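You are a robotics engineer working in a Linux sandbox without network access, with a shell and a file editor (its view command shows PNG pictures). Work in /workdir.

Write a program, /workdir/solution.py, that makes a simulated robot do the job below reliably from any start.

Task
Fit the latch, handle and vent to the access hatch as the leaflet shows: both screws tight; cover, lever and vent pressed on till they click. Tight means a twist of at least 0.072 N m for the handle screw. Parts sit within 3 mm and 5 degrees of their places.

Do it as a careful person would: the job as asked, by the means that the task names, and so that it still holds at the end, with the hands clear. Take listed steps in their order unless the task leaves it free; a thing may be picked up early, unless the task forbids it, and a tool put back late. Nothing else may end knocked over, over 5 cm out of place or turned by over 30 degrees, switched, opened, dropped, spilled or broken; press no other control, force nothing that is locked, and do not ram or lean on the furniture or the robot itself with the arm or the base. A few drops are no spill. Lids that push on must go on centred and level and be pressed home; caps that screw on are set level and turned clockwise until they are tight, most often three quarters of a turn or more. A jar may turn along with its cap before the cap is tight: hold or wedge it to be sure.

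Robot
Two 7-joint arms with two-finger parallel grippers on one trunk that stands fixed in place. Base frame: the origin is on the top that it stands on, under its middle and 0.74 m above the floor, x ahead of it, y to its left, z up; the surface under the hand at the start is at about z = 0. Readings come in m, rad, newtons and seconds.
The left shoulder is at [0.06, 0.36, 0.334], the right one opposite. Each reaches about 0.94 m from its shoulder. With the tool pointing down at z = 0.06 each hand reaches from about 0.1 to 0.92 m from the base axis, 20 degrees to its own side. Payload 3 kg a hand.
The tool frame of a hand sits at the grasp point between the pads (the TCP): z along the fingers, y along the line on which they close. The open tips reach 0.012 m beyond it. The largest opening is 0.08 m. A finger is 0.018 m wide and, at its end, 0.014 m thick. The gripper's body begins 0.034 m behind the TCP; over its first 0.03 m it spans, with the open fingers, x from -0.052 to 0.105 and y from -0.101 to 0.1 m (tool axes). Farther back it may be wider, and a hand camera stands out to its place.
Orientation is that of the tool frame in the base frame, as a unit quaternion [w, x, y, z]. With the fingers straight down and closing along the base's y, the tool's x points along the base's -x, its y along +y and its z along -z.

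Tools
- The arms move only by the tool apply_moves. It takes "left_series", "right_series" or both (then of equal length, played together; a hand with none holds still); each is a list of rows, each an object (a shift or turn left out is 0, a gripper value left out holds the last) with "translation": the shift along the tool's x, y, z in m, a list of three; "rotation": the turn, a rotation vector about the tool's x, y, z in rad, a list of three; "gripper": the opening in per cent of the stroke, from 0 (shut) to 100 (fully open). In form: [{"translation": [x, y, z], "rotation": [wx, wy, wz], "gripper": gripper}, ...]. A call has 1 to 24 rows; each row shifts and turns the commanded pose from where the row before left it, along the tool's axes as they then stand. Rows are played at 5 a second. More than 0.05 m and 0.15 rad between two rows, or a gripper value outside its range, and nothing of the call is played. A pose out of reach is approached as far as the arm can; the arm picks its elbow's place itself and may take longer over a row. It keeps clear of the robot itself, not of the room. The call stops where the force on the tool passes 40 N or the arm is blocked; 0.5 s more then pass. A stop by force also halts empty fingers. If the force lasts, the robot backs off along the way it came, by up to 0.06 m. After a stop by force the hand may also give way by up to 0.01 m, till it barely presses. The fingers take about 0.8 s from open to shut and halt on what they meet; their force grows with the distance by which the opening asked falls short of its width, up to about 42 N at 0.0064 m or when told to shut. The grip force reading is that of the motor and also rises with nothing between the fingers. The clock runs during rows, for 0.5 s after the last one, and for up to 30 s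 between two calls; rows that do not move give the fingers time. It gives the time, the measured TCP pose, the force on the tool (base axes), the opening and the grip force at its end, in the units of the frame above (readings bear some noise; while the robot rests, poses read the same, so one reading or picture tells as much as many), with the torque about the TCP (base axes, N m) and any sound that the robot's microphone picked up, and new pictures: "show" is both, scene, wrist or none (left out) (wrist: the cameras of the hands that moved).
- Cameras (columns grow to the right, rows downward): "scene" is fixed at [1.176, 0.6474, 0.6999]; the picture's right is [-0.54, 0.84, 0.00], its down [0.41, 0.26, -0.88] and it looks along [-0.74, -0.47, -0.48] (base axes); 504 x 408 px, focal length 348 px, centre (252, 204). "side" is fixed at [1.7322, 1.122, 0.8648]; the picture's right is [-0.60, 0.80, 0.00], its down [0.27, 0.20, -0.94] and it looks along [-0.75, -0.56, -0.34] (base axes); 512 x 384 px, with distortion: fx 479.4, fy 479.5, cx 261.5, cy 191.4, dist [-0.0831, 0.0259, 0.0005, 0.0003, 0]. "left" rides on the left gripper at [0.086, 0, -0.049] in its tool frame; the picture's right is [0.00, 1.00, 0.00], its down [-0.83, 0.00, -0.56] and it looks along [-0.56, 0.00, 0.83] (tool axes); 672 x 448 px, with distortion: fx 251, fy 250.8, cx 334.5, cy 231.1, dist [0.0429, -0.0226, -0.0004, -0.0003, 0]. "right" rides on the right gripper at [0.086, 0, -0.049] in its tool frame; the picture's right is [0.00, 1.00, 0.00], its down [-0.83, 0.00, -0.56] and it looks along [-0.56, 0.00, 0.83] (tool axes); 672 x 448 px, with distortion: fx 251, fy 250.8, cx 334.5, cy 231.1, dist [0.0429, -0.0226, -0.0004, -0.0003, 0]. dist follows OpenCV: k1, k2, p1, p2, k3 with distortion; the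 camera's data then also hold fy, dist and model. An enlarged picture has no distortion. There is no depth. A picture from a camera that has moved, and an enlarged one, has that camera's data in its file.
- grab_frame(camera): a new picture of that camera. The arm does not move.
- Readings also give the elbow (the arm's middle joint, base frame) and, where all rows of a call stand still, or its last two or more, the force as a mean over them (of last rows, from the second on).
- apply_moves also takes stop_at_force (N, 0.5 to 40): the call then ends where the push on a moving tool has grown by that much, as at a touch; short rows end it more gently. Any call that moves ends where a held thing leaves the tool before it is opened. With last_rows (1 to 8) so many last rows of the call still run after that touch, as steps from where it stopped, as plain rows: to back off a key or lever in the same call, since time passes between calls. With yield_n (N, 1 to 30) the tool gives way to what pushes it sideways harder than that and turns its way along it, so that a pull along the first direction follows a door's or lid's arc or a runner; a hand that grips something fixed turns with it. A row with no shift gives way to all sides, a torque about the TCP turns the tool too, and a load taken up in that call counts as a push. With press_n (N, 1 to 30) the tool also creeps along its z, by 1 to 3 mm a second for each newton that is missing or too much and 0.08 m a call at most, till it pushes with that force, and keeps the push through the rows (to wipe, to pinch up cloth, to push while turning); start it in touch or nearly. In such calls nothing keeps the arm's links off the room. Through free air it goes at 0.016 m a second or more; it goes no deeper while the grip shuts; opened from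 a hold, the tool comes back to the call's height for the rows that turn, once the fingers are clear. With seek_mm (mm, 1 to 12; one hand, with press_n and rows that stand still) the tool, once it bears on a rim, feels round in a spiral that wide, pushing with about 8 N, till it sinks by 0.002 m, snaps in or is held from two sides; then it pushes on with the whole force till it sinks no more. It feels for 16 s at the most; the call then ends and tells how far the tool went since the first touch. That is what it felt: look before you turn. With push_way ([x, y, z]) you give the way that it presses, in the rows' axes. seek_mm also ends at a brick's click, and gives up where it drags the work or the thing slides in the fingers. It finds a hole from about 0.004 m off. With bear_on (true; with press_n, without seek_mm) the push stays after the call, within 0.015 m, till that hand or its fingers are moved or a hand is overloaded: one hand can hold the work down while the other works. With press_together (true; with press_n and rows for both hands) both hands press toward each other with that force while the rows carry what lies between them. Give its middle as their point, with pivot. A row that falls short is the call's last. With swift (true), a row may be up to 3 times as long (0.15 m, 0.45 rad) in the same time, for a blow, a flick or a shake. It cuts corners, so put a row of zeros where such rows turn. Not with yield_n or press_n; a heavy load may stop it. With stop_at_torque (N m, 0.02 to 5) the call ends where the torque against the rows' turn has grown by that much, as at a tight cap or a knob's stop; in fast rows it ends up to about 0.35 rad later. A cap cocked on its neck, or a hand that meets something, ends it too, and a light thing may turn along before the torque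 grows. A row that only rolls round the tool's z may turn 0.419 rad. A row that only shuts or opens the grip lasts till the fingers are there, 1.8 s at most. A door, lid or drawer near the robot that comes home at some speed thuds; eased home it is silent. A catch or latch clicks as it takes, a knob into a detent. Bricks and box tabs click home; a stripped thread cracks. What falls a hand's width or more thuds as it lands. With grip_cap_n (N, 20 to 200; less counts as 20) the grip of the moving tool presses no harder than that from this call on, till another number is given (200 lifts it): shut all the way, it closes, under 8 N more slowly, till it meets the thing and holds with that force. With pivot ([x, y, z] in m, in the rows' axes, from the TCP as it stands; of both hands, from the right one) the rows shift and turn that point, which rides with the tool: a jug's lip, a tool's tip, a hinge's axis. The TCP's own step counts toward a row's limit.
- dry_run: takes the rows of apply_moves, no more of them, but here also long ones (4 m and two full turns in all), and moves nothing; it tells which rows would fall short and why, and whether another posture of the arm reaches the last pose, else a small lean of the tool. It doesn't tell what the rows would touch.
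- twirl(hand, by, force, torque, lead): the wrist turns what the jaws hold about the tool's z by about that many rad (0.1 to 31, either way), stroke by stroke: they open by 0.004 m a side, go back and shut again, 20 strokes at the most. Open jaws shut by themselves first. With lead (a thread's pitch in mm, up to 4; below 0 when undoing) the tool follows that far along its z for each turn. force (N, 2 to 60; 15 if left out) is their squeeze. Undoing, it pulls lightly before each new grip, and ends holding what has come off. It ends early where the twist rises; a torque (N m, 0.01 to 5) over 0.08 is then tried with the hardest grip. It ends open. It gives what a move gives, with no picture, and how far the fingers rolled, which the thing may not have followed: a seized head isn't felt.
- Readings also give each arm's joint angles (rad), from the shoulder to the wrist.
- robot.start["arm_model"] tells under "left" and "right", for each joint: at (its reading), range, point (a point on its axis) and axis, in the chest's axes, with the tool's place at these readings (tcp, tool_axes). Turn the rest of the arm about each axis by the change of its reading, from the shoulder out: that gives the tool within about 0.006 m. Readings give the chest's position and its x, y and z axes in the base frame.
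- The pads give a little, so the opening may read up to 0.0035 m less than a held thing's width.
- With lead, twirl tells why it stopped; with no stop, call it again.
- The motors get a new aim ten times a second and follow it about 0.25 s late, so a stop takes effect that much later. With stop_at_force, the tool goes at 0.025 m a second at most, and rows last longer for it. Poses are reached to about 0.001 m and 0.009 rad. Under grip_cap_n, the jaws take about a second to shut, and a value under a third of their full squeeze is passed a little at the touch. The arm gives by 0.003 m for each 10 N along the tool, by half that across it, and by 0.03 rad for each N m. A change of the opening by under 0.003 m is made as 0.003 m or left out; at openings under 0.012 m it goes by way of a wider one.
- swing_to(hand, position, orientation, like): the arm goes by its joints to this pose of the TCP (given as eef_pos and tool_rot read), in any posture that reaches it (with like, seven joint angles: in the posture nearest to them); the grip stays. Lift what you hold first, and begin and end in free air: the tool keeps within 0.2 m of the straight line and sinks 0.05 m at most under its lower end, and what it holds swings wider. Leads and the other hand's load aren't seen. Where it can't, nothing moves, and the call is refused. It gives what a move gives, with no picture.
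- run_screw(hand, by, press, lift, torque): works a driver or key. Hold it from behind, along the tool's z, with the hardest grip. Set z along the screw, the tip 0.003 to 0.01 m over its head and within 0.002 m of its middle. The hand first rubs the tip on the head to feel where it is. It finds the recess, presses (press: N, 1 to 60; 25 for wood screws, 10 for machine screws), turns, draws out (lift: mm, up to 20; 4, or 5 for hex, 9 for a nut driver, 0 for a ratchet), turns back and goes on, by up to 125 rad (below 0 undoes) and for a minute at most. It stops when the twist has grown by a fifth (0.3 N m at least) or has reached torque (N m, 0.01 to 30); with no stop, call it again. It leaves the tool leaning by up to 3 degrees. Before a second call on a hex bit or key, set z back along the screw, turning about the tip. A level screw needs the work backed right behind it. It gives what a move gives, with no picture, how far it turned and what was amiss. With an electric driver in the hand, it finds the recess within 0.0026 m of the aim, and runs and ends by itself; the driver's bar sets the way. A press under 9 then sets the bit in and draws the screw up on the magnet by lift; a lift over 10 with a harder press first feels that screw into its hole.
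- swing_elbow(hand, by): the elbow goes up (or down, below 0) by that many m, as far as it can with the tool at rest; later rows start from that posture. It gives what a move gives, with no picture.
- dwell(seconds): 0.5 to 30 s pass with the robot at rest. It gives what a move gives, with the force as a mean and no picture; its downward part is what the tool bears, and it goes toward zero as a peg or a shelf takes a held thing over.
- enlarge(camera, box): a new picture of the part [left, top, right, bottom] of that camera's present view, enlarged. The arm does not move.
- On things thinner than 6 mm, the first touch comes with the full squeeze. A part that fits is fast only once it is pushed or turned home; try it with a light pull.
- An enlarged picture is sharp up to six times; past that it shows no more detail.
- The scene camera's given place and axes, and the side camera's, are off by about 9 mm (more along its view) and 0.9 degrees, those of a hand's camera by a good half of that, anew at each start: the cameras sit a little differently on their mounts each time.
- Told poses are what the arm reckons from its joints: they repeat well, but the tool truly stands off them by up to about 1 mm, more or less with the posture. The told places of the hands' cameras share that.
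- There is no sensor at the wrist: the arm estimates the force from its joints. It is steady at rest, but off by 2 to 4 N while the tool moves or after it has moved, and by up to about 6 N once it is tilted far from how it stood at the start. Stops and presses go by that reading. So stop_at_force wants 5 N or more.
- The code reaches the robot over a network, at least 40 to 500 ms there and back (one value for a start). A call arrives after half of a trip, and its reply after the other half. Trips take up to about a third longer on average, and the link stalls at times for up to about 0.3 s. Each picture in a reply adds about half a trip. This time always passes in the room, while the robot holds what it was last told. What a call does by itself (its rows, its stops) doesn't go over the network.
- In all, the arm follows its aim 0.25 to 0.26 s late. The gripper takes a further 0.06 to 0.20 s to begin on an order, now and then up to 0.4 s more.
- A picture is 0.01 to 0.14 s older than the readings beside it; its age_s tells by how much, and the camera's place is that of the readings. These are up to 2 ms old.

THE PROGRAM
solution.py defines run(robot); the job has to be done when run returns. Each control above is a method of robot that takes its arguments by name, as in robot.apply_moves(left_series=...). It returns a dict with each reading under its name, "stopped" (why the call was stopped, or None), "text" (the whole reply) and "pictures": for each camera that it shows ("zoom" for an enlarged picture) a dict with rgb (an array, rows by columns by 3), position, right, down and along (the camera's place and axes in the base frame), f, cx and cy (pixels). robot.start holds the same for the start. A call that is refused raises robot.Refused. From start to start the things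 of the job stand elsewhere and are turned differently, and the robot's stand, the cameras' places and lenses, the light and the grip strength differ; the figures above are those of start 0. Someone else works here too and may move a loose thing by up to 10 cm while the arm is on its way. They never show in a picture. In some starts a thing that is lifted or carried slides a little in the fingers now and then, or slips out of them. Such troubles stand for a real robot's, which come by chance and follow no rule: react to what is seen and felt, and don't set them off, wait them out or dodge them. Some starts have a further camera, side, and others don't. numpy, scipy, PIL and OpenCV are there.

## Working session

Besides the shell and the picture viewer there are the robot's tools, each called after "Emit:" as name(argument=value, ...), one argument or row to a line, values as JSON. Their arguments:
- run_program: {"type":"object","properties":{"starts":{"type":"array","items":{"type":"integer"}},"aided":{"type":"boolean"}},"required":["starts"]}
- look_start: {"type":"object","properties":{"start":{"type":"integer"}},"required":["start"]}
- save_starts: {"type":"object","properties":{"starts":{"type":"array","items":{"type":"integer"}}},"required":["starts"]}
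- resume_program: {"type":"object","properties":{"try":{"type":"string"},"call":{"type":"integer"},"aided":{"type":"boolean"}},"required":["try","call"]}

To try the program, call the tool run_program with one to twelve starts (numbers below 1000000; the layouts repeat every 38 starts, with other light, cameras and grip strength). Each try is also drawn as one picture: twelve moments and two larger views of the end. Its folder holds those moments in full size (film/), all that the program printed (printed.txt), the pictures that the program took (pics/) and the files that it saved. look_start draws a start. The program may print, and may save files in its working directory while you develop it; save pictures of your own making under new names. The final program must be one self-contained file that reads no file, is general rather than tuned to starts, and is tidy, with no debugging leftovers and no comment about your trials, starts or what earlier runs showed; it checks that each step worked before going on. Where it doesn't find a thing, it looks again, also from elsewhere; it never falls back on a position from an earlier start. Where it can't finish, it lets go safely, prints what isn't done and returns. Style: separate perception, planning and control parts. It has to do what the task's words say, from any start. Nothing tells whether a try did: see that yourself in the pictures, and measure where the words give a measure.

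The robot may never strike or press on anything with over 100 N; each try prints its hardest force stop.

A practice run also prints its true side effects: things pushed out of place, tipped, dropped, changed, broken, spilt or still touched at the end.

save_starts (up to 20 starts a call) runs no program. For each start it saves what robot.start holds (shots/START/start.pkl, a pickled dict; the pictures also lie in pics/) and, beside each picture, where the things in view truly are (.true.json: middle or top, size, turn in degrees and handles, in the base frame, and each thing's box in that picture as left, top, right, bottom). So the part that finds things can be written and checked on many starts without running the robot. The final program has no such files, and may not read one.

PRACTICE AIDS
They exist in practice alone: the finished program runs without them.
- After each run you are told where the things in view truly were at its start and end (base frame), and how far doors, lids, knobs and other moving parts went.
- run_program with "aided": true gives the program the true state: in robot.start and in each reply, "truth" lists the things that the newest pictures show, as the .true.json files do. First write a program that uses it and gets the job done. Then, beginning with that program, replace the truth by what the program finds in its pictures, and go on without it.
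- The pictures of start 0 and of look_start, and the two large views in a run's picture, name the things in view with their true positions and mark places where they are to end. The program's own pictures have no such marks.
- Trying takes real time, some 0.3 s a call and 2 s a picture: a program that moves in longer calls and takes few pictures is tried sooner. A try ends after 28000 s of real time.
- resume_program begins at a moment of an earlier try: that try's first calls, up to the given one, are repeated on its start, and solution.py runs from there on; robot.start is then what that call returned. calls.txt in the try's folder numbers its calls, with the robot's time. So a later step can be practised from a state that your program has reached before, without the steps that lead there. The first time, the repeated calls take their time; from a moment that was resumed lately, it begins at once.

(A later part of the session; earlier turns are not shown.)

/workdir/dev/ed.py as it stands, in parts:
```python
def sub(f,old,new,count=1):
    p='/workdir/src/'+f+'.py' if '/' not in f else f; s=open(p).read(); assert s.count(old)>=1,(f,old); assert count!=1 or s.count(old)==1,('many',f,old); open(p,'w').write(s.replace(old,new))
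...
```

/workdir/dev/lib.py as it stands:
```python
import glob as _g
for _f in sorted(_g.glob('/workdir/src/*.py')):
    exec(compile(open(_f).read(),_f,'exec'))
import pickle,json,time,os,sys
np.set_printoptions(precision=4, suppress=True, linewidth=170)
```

```bash
cd /workdir; cat dev/ed.py; cat dev/rig.py; cat stub.py; ls runs | tail -15
```

```text
def sub(f,old,new,count=1):
    p='/workdir/src/'+f+'.py' if '/' not in f else f; s=open(p).read(); assert s.count(old)>=1,(f,old); assert count!=1 or s.count(old)==1,('many',f,old); open(p,'w').write(s.replace(old,new))
def between(f,a,b,new):
    p='/workdir/src/'+f+'.py' if '/' not in f else f; s=open(p).read(); i=s.index(a); j=len(s) if b is None else s.index(b,i+1); open(p,'w').write(s[:i]+new+s[j:])
# dev harness around the real job: logging, overlays, checkpoints
import lib
from h import *
STATE=dict(k=0,robot=None)
def f1(v): return '['+' '.join('%.1f'%x for x in v)+']'
def dshow(T): a,b=show(T); return f1(a)+f1(b)
import builtins
def both(*a,**k):
    with open('log.txt','a') as o: builtins.print(*a,file=o)
    if a[0].startswith(('Trouble','GAVE','END','Not done','Done')): builtins.print(*(str(x)[:110].replace('Trouble while trying to ','T ') for x in a))
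import h
lib.print=h.print=print=both
def log(*a): print('  #%d t%.0f'%(STATE['robot'].n,STATE['robot'].last['t']),*a)
_bf=lib.best_fit
def bf(pictures,shape,poses,sp,reach,blockers,restarts=0,pivot=None,worth="merit"):
    f=_bf(pictures,shape,poses,sp,reach,blockers,restarts,pivot,worth); fr=sys._getframe(1); who=fr.f_code.co_name
    if who=='match': who=fr.f_back.f_code.co_name
    if who=='best_of': who='measure_load'
    if who=='fits_at_seat': who='inspect'
    if who!='search_part':
        name=[k.name for k in vars(lib).values() if isinstance(k,Kind) and k.shape is shape]; name=name[0] if name else 'hole' if shape is SCREW_HOLE else 'plate'; STATE['k']+=1
        mid=apply(poses[0],shape.corners().mean(0)); P=frame(mid,pivot[:3,:3] if who=='measure_load' else None)
        log(f"{STATE['k']} {who} {name} s{f.score:.2f} sh{f.share:.2f} d",dshow(inverse(P)@f.pose@inverse(poses[0])@P))
        os.makedirs('my',exist_ok=True); ps=f.pictures[-2:]
        cv2.imwrite(f"my/{STATE['k']:03d}_{who}_{name}.jpg",np.hstack([overlay(p,shape,f.pose,f.camera(f.pictures.index(p)),blockers,gain=1.3) for p in ps]))
    return f
lib.best_fit=bf
def wrap_method(cls,name,before=None,after=None):
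    f=getattr(cls,name)
    def g(self,*a,**k):
        if before: before(self,*a,**k)
        r=f(self,*a,**k)
        if after: after(self,r,*a,**k)
        return r
    setattr(cls,name,g)
lean=lambda T:np.arccos(min(1,-T[2,2]))/DEG
wrap_method(Handling,'take',lambda s,t,r:log('TAKE',t.name,'lean %.0f'%lean(r.tool),'open %.0f'%(r.opening/MM),'nudged'*r.is_nudged,'tcp',f1(place_of(inverse(r.held))/MM)),lambda s,_,t,r:log('gap %.1f'%(s.hand.opening/MM)))
wrap_method(Handling,'let_go',lambda s,*a:log('LETGO',s.held.name,'lean %.0f'%lean(s.hand.pose),'F',f1(s.hand.force),'at',dshow(inverse(s.world.hatch.pose)@s.hand.pose@s.hand.load[1])))
wrap_method(Handling,'drag_hatch',lambda s,g:log('DRAG',dshow(inverse(s.world.bench)@s.world.hatch.pose),'->',dshow(inverse(s.world.bench)@g)))
wrap_method(Handling,'make_way',lambda s,p,at_seat:log('MAKEWAY',p.name,at_seat))
wrap_method(Handling,'rest',lambda s:log('REST',s.hand.side,s.held and s.held.name))
wrap_method(Sight,'calibrate',None,lambda s,*a:log('CALIB',s.hand.side,dshow(s.hand.mount)))
wrap_method(Handling,'park',lambda s,p,k:log('PARK',p.name))
wrap_method(Sight,'survey',None,lambda s,_:log('SURVEY',s.hand.side,'mount',dshow(s.hand.mount),'missing',[p.name for p in s.world.parts if p.pose is None]))
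def rd(s,r,reply):
    if STATE['robot'] is None: return
    e=' | '.join(l for l in extra(reply).split(' | ') if l and not l.startswith(('stopped','the call','Enlarged','stops so far'))) if 'text' in reply else ''
    if reply.get('stopped') or e and reply is not s.robot.start: log('REPLY',(reply.get('stopped') or '').replace('stopped in ','').replace('the force on the tool changed by as much','touch')[:60],e[:330],'z %.1f'%(s.pose[2,3]/MM),'F',f1(s.force))
wrap_method(Hand,'read',None,rd)
import traceback
def traced(f):
    def g(*a,**k):
        try: return f(*a,**k)
        except Trouble: raise
        except Exception as e:
            if 'Refused' not in type(e).__name__: print('Trouble BUG',traceback.format_exc()[-100:]); print('TRACE',traceback.format_exc())
            raise
    return g
for nm in ('get_ready','fit','tighten_screws','recover','withdraw'): setattr(Job,nm,traced(getattr(Job,nm)))
_si=lib.Slid.__init__
def si(s,*a): log('SLID',*a); _si(s,*a)
lib.Slid.__init__=si
def go(robot,ck=None,upto=None,patch=None):
    robot=Proxy(robot); t0=time.time()
    if ck: job,first,STATE['k']=restore(ck,robot)
    else: job,first=Job(robot),0
    STATE['robot']=robot
    if patch: patch(job)
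    for i,(name,step) in list(enumerate(job.steps()))[first:upto]:
        print('STEP',i,name,'real %.0f'%(time.time()-t0))
        if not job.insist(name,step): print('GAVE UP',name); break
        checkpoint(str(i+1),robot,(job,i+1,STATE['k']))
    job.insist('get clear',job.withdraw)
    print('END real %.0f'%(time.time()-t0),'calls',robot.n,'t',robot.last['t'])
    return job
import sys
sys.path.insert(0,'/workdir/dev')
exec(open('/workdir/dev/exp.py').read())
038_start264
038_start265
039_start268
039_start269
039_start271
039_start279
039_start281
039_start286
039_start288
039_start289
039_start291
039_start292
039_start300
039_start303
040_start269
```

```bash
cd /workdir; cat src/a_geometry.py | head -40; sed -n 350,362p src/c_search.py; for f in src/*.py; do awk -v f=$f 'length > 120 {print f":"FNR": "$0}' $f; done
```

```text
"""Fits the latch, handle and vent to the access hatch, in the order of the leaflet.

The file has five parts: geometry, models, perception, planning and control, followed by the job.
Lengths are in metres, angles in radians, and poses are 4 x 4 matrices.
"""
import collections
import contextlib
import functools
import itertools
import math
import operator

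import cv2
import numpy as np
from scipy import ndimage
from scipy.sparse import csgraph
from scipy.spatial.transform import Rotation

MM = 0.001
DEG = math.pi / 180
EX, EY, EZ = np.eye(3)


# ======================================================================================
# Geometry
# ======================================================================================

def unit(v):
    v = np.asarray(v, float)
    return v / np.maximum(np.linalg.norm(v, axis=-1, keepdims=True), 1e-12)


def skew(v):
    return np.array([[0, -v[2], v[1]], [v[2], 0, -v[0]], [-v[1], v[0], 0]])


def rotations(axis, angles):
    """Rotation matrices about one axis, for an array of angles."""
    k = skew(axis)
    angles = np.asarray(angles, float)[..., None, None]
    LEVER: spread(1, 0.4, 1, 2, 2, 2), SPINDLE: spread(1, 0.3, 0.7, 1, 2, 2)})


def resting_like(world, kind, pose):
    """The poses near the given one in which a part rests flat on the bench or on the hatch."""
    middle, up = apply(pose, kind.middle), pose[2, :3]
    spin = turn(EZ, math.atan2(up[1], up[0]) if kind.is_round and abs(up[2]) < 0.7 else 0)
    pose = pose @ spin
    up = max(kind.ups[:1] if kind is SCREW else kind.ups, key=lambda up: up @ pose[2, :3])
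    plain = kind.lying(up, *middle[:2], 0, HATCH_TOP if apply(pose, kind.corners)[:, 2].min() > 0.04 else 0)
    yaw = yaw_of(pose @ inverse(plain))
    turns = (0, 15, -15, 180) if kind is SCREW else (0,)
    return [frame(middle) @ turn(EZ, yaw + angle * DEG) @ frame(-middle) @ plain for angle in turns]
src/b_parts.py:13:         self.pinches = [(np.array(point) * MM, unit(axis), width * MM, past * MM) for point, axis, width, past in pinches]
src/c_search.py:268:     fit = best_of([(x * MM, y * MM, 0, 0, 0, 0) for x in np.arange(-3, 3.1, 0.75) for y in (-0.6, 0, 0.6)], poses, 1.2 * MM)
src/c_search.py:280:         fits = [best_fit(pictures, kind.shape, [home @ start for start in starts], spread(0.7, 0.7, 1, 4, 4, 0), 1.5 * MM,
src/c_search.py:284:         least = max(0.55, best_fit(pictures, SCREW_HOLE, [home], spread(0.5, 0.5, 0.2, 0, 0, 0), 1 * MM, blockers).merit)
src/c_search.py:301:         return [(bearing(0, slant * DEG), 0, False) for slant in (45, 60, 75, 105, 120)] + [(kind.ups[0], 7.3 * MM, False)]
src/c_search.py:305:         found += [(bearing(around, slant * DEG), 0, False) for around in arounds for slant in (15, 30, 50, 75, 130, 155)]
src/c_search.py:331:                 kind.shape, kind.lying(up, 0, 0, 0, height + raised), yaws, allowed, 2 if is_flat else 1) if score > least]
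src/e_planning.py:184:             gaps = np.min([gaps, self.obstacles.gaps(self.carried, poses).min(1), self.carried.lowest(poses) - self.CLUTTER], 0)
src/e_planning.py:264:         for wide, radius in ((0, 0), (0, 0), (0.5, 0), (1, 0), (0.3, 0.3), (1, 0), (0.5, 0.35), (1.5, 0), (1, 0.4), (1.5, 0)):
src/e_planning.py:286:             costs = 0.8 + 1.35 * np.abs(np.array(nodes)[:, None] - nodes).max(-1) + (2 if self.load is None else 6) * heights
src/f_choices.py:111:             points = np.einsum("nij,nj->ni", copies[self.copy, :3, :3], grasps.points[self.grasp]) + copies[self.copy, :3, 3]
src/f_choices.py:133:         return np.where(free, 0.4 * np.maximum(1 - tips / (2 * MM), 0) + 0.5 * np.maximum(1 - body / (6 * MM), 0), np.inf)
src/f_choices.py:160:                 poses = [blend(a, b, share) for a, b in ((tool, turning), (turning, over)) for share in np.arange(1, 9) / 8]
src/f_choices.py:172:             before, after = (self.obstacles.gaps(loaded.carried, [pose]).min() for pose in (self.pose @ inverse(held), tool))
src/f_moves.py:33:     holds = [moved(blend(held, unturned, share), along * slid * MM) for share in (0, 0.5, 1) for slid in (0, -6, 6, -12, 12)]
src/f_moves.py:65:     return np.linalg.norm((place_of(pose) - place_of(world.hatch.pose @ SPINDLE_AXIS))[:2]) < 8 * MM and pose[2, 2] > 0.9
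src/f_moves.py:133:         transfer = best_transfer(Access(hand, part.kind, moved(pose, EZ * raised), 5 * MM, [part], way, Grasps.in_use(hand)))
src/f_moves.py:190:     return [(cost, moved(pose, EZ * 0.7 * MM)) for cost, pose in sorted(good + rest, key=lambda place: round(place[0], 1))]
src/f_moves.py:252:     riders = [solid for part in world.riders() for solid in part.kind.shape.placed(inverse(world.hatch.pose) @ part.pose)]
src/f_moves.py:264:         gaps = [room.gaps(hand_solids(30 if part.kind is LATCH else 70), hatches @ tool, 0.02, 0.0).min(1) for tool in tools]
src/f_moves.py:311:     corners = apply(inverse(world.bench), np.einsum("nij,cj->nci", goals[:, :3, :3], HATCH.corners[:8]) + goals[:, None, :3, 3])
src/h_sight.py:63:         points = level_points(self.world.bench, x + np.linspace(-0.125, 0.125, 9), y + np.linspace(-0.095, 0.095, 7), 4 * MM)
src/h_sight.py:119:         fit = fit_mount(far or self.hatch_views(5), self.views(detail, 0.16, 35 * DEG, 3), self.hand.mount, pose, riders)
src/h_sight.py:135:                 solid for part in world.riders() for solid in part.kind.shape.placed(pose @ inverse(hatch.pose) @ part.pose)]
src/h_sight.py:271:             fit = self.match(thing, [picture], poses, NUDGED_SPREAD if guesses else HELD_SPREAD[kind], 2.5 * MM, 4, hand.pose)
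src/h_sight.py:303:         fits = fits_at_seat(kind, pictures, home, guess, world.solids([part, world.hatch] if kind is CASSETTE else [part]))
src/i_handling.py:84:             if self.put_down(places, True) or self.put_down([(cost, as_held(hand, pose)) for cost, pose in places], True):
src/i_handling.py:113:         thing.pose = next((pose for pose in likely if np.linalg.norm((place_of(pose) - thing.last_place)[:2]) < 0.03), None)
src/j_job.py:20:     AIMS = np.array([(0, 0), (0, 0), (0.9, 0), (-0.9, 0), (0, 0.9), (0, -0.9), (1.3, 1.3), (-1.3, -1.3), (1.3, -1.3), (-1.3, 1.3)])
src/j_job.py:167:                 is_in = not has_shifted(SCREW, held, hand.load[1], 3 * MM) and hand.feel_along(end, step=3 * MM) < 1.5 * MM
src/j_job.py:183:         above, before, end = hand.go_to_any(cheapest(hand.space(without=[latch]), hand.joints, [(0, p) for p in paths], 2))
src/j_job.py:244:             screw.fitted, screw.is_tight = self.sits(screw, pose, ENTERED), screw.is_tight and self.sits(screw, pose, SCREWED_DOWN)
```

```bash
cd /workdir; rm -rf /tmp/src_c18a; cp -r src /tmp/src_c18a; cat > dev/t90.py <<'EOF'
from ed import *
import ast,glob
def S(f,a,b): sub(f,a,b)
S('b_parts',"width * MM, past * MM) for point, axis, width, past in pinches]","width * MM, past * MM)\n                        for point, axis, width, past in pinches]")
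S('c_search',"for y in (-0.6, 0, 0.6)], poses, 1.2 * MM)","for y in (-0.6, 0, 0.6)],\n                  poses, 1.2 * MM)")
EOF
for spec in c_search:279,285 c_search:299,306 c_search:329,332 e_planning:183,185 e_planning:263,265 e_planning:285,287 f_choices:110,112 f_choices:132,133 f_choices:159,161 f_choices:171,173 f_moves:32,34 f_moves:64,65 f_moves:132,134 f_moves:189,190 f_moves:251,253 f_moves:263,265 f_moves:310,312 h_sight:62,64 h_sight:118,120 h_sight:133,136 h_sight:270,272 h_sight:302,304 i_handling:83,85 i_handling:112,114 j_job:19,21 j_job:166,168 j_job:182,184 j_job:243,245; do f=${spec%%:*}; r=${spec##*:}; echo "--$f"; sed -n ${r}p src/$f.py; done
```

```text
--c_search
                  for around in range(0, 360, 60) for out in (5, 8.5, 12)]
        fits = [best_fit(pictures, kind.shape, [home @ start for start in starts], spread(0.7, 0.7, 1, 4, 4, 0), 1.5 * MM,
                         blockers, 0, frame(place_of(home))) for starts in (upright, tipped)]
        fits[1].merit -= 0.05
        # An empty hole looks much like a head, so the screw has to fit better than the hole does.
        least = max(0.55, best_fit(pictures, SCREW_HOLE, [home], spread(0.5, 0.5, 0.2, 0, 0, 0), 1 * MM, blockers).merit)
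    else:
--c_search
                + [(up, sunk * MM, False) for up in rolled[::8] for sunk in (-14, -28)])
    if kind is SCREW:
        return [(bearing(0, slant * DEG), 0, False) for slant in (45, 60, 75, 105, 120)] + [(kind.ups[0], 7.3 * MM, False)]
    found = [(up, 0, True) for up in kind.ups[:None if thorough else 1]]
    if thorough:
        arounds = [0] if kind.is_round else np.arange(0, 360 / kind.turns, 45) * DEG
        found += [(bearing(around, slant * DEG), 0, False) for around in arounds for slant in (15, 30, 50, 75, 130, 155)]
        # With its faceplate over an edge, the latch can lie flat on its side.
--c_search
            yaws = [0] if kind.is_round and abs(up[2]) == 1 else np.arange(0, period, 1.6 * cell / kind.radius)
            found += [(score, pose, is_flat, 0.03 * is_flat - doubt) for score, pose in edges.search(
                kind.shape, kind.lying(up, 0, 0, 0, height + raised), yaws, allowed, 2 if is_flat else 1) if score > least]
    fits = []
--e_planning
        if self.load is not None:
            gaps = np.min([gaps, self.obstacles.gaps(self.carried, poses).min(1), self.carried.lowest(poses) - self.CLUTTER], 0)
        return gaps
--e_planning
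        ends = [self.arm.forward(a), self.arm.forward(b)]
        for wide, radius in ((0, 0), (0, 0), (0.5, 0), (1, 0), (0.3, 0.3), (1, 0), (0.5, 0.35), (1.5, 0), (1, 0.4), (1.5, 0)):
            batch = []
--e_planning
            heights = np.array([self.arm.forward(node)[2, 3] for node in nodes])
            costs = 0.8 + 1.35 * np.abs(np.array(nodes)[:, None] - nodes).max(-1) + (2 if self.load is None else 6) * heights
            while True:
--f_choices
        if self.is_nudged:
            points = np.einsum("nij,nj->ni", copies[self.copy, :3, :3], grasps.points[self.grasp]) + copies[self.copy, :3, 3]
            self.tools[:, :3, 3] -= points
--f_choices
            free[free] = self.part.gaps(fingers, tools[free], 2 * MM).min(1) > 1.5 * MM
        return np.where(free, 0.4 * np.maximum(1 - tips / (2 * MM), 0) + 0.5 * np.maximum(1 - body / (6 * MM), 0), np.inf)
--f_choices
            if over is not None:
                poses = [blend(a, b, share) for a, b in ((tool, turning), (turning, over)) for share in np.arange(1, 9) / 8]
                brushing = self.obstacles.gaps(space.carried, [tool, *poses]).min(1)
--f_choices
        if self.is_nudged:
            before, after = (self.obstacles.gaps(loaded.carried, [pose]).min() for pose in (self.pose @ inverse(held), tool))
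            if after < min(before, 0) - 1.5 * MM:
--f_moves
    (kind, held), along = hand.load, unit(np.cross(hand.pose[2, :3], EY))
    holds = [moved(blend(held, unturned, share), along * slid * MM) for share in (0, 0.5, 1) for slid in (0, -6, 6, -12, 12)]
    pads = Solids(hand_shape(hand.opening + 3 * MM).solids[:4])
--f_moves
def is_on_spindle(world, pose):
    return np.linalg.norm((place_of(pose) - place_of(world.hatch.pose @ SPINDLE_AXIS))[:2]) < 8 * MM and pose[2, 2] > 0.9
--f_moves
    for raised in RAISES:
        transfer = best_transfer(Access(hand, part.kind, moved(pose, EZ * raised), 5 * MM, [part], way, Grasps.in_use(hand)))
        if transfer:
--f_moves
    rest = [(20 + 10 * min(angle_between(access.pose[2, :3], up) for up in ups), access.pose) for access in onward]
    return [(cost, moved(pose, EZ * 0.7 * MM)) for cost, pose in sorted(good + rest, key=lambda place: round(place[0], 1))]
--f_moves
    """The hatch with all that is in or on it, in its own frame."""
    riders = [solid for part in world.riders() for solid in part.kind.shape.placed(inverse(world.hatch.pose) @ part.pose)]
    return HATCH.shape.solids + riders
--f_moves
            tools = [frame((*part.seat.home[:2, 3], 0.065), downward(yaw * DEG)) for yaw in (0, 90, 180, 270)]
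        gaps = [room.gaps(hand_solids(30 if part.kind is LATCH else 70), hatches @ tool, 0.02, 0.0).min(1) for tool in tools]
        free &= np.sum(np.array(gaps) > 8 * MM, 0) >= (2 if part.kind is COVER else 1)
--f_moves
    costs = np.hypot(moves[:, 0], moves[:, 1]) + 0.1 * np.abs(moves[:, 2])
    corners = apply(inverse(world.bench), np.einsum("nij,cj->nci", goals[:, :3, :3], HATCH.corners[:8]) + goals[:, None, :3, 3])
    keep = np.nonzero(np.all(corners[..., :2] < world.BENCH_TOP[1], (1, 2)) & (costs > 0))[0]
--h_sight
        """A picture of one tile of the bench. A later one makes a point of what the earlier ones missed."""
        points = level_points(self.world.bench, x + np.linspace(-0.125, 0.125, 9), y + np.linspace(-0.095, 0.095, 7), 4 * MM)
        fixed = self.world.solids(self.world.parts)
--h_sight
                  else level_points(pose @ SPINDLE_AXIS, (-0.035, 0.035), (-0.035, 0.057), HATCH_TOP))
        fit = fit_mount(far or self.hatch_views(5), self.views(detail, 0.16, 35 * DEG, 3), self.hand.mount, pose, riders)
        if fit.score < 0.6:
--h_sight
            pose = find_hatch(pictures, world.bench, self.PATCH, world.shapes([hatch, *world.parts])).pose
            blockers = world.solids([hatch, *world.parts]) + [
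                solid for part in world.riders() for solid in part.kind.shape.placed(pose @ inverse(hatch.pose) @ part.pose)]
            fit = best_fit(pictures, HATCH.shape, [pose, hatch.pose], spread(4, 4, 0, 0, 0, 2), 6 * MM, blockers, 6)
--h_sight
        else:
            fit = self.match(thing, [picture], poses, NUDGED_SPREAD if guesses else HELD_SPREAD[kind], 2.5 * MM, 4, hand.pose)
            sunk = self.match(thing, [picture], [moved(fit.pose, -EZ * depth * MM) for depth in range(3, 20, 3)],
--h_sight
            home, part.pose = part.pose, before
        fits = fits_at_seat(kind, pictures, home, guess, world.solids([part, world.hatch] if kind is CASSETTE else [part]))
        # What seems to lie deeper than home is the empty seat, which all parts but the lever resemble.
--i_handling
        with contextlib.suppress(Trouble):
            if self.put_down(places, True) or self.put_down([(cost, as_held(hand, pose)) for cost, pose in places], True):
                return
--i_handling
        likely = [thing.taken_from] + ([self.world.hatch.pose @ thing.seat.home] if thing.seat else [])
        thing.pose = next((pose for pose in likely if np.linalg.norm((place_of(pose) - thing.last_place)[:2]) < 0.03), None)
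        return True
--j_job
    # How many millimetres aside a part is aimed, try by try.
    AIMS = np.array([(0, 0), (0, 0), (0.9, 0), (-0.9, 0), (0, 0.9), (0, -0.9), (1.3, 1.3), (-1.3, -1.3), (1.3, -1.3), (-1.3, 1.3)])
    # For the parts that the fingertips press: the height to press at, and the opening to do it with.
--j_job
                self.sight.measure_load(part)
                is_in = not has_shifted(SCREW, held, hand.load[1], 3 * MM) and hand.feel_along(end, step=3 * MM) < 1.5 * MM
            if is_in:
--j_job
        paths = [[moved(end, home[:3, 1] * out + EZ * 0.05), moved(end, home[:3, 1] * out), end] for end in ends]
        above, before, end = hand.go_to_any(cheapest(hand.space(without=[latch]), hand.joints, [(0, p) for p in paths], 2))
        if hand.feel_along(before) < 2 * MM:
--j_job
            pose = self.look_at_seat(screw)
            screw.fitted, screw.is_tight = self.sits(screw, pose, ENTERED), screw.is_tight and self.sits(screw, pose, SCREWED_DOWN)
        if not all(screw.is_tight for screw in screws):
```

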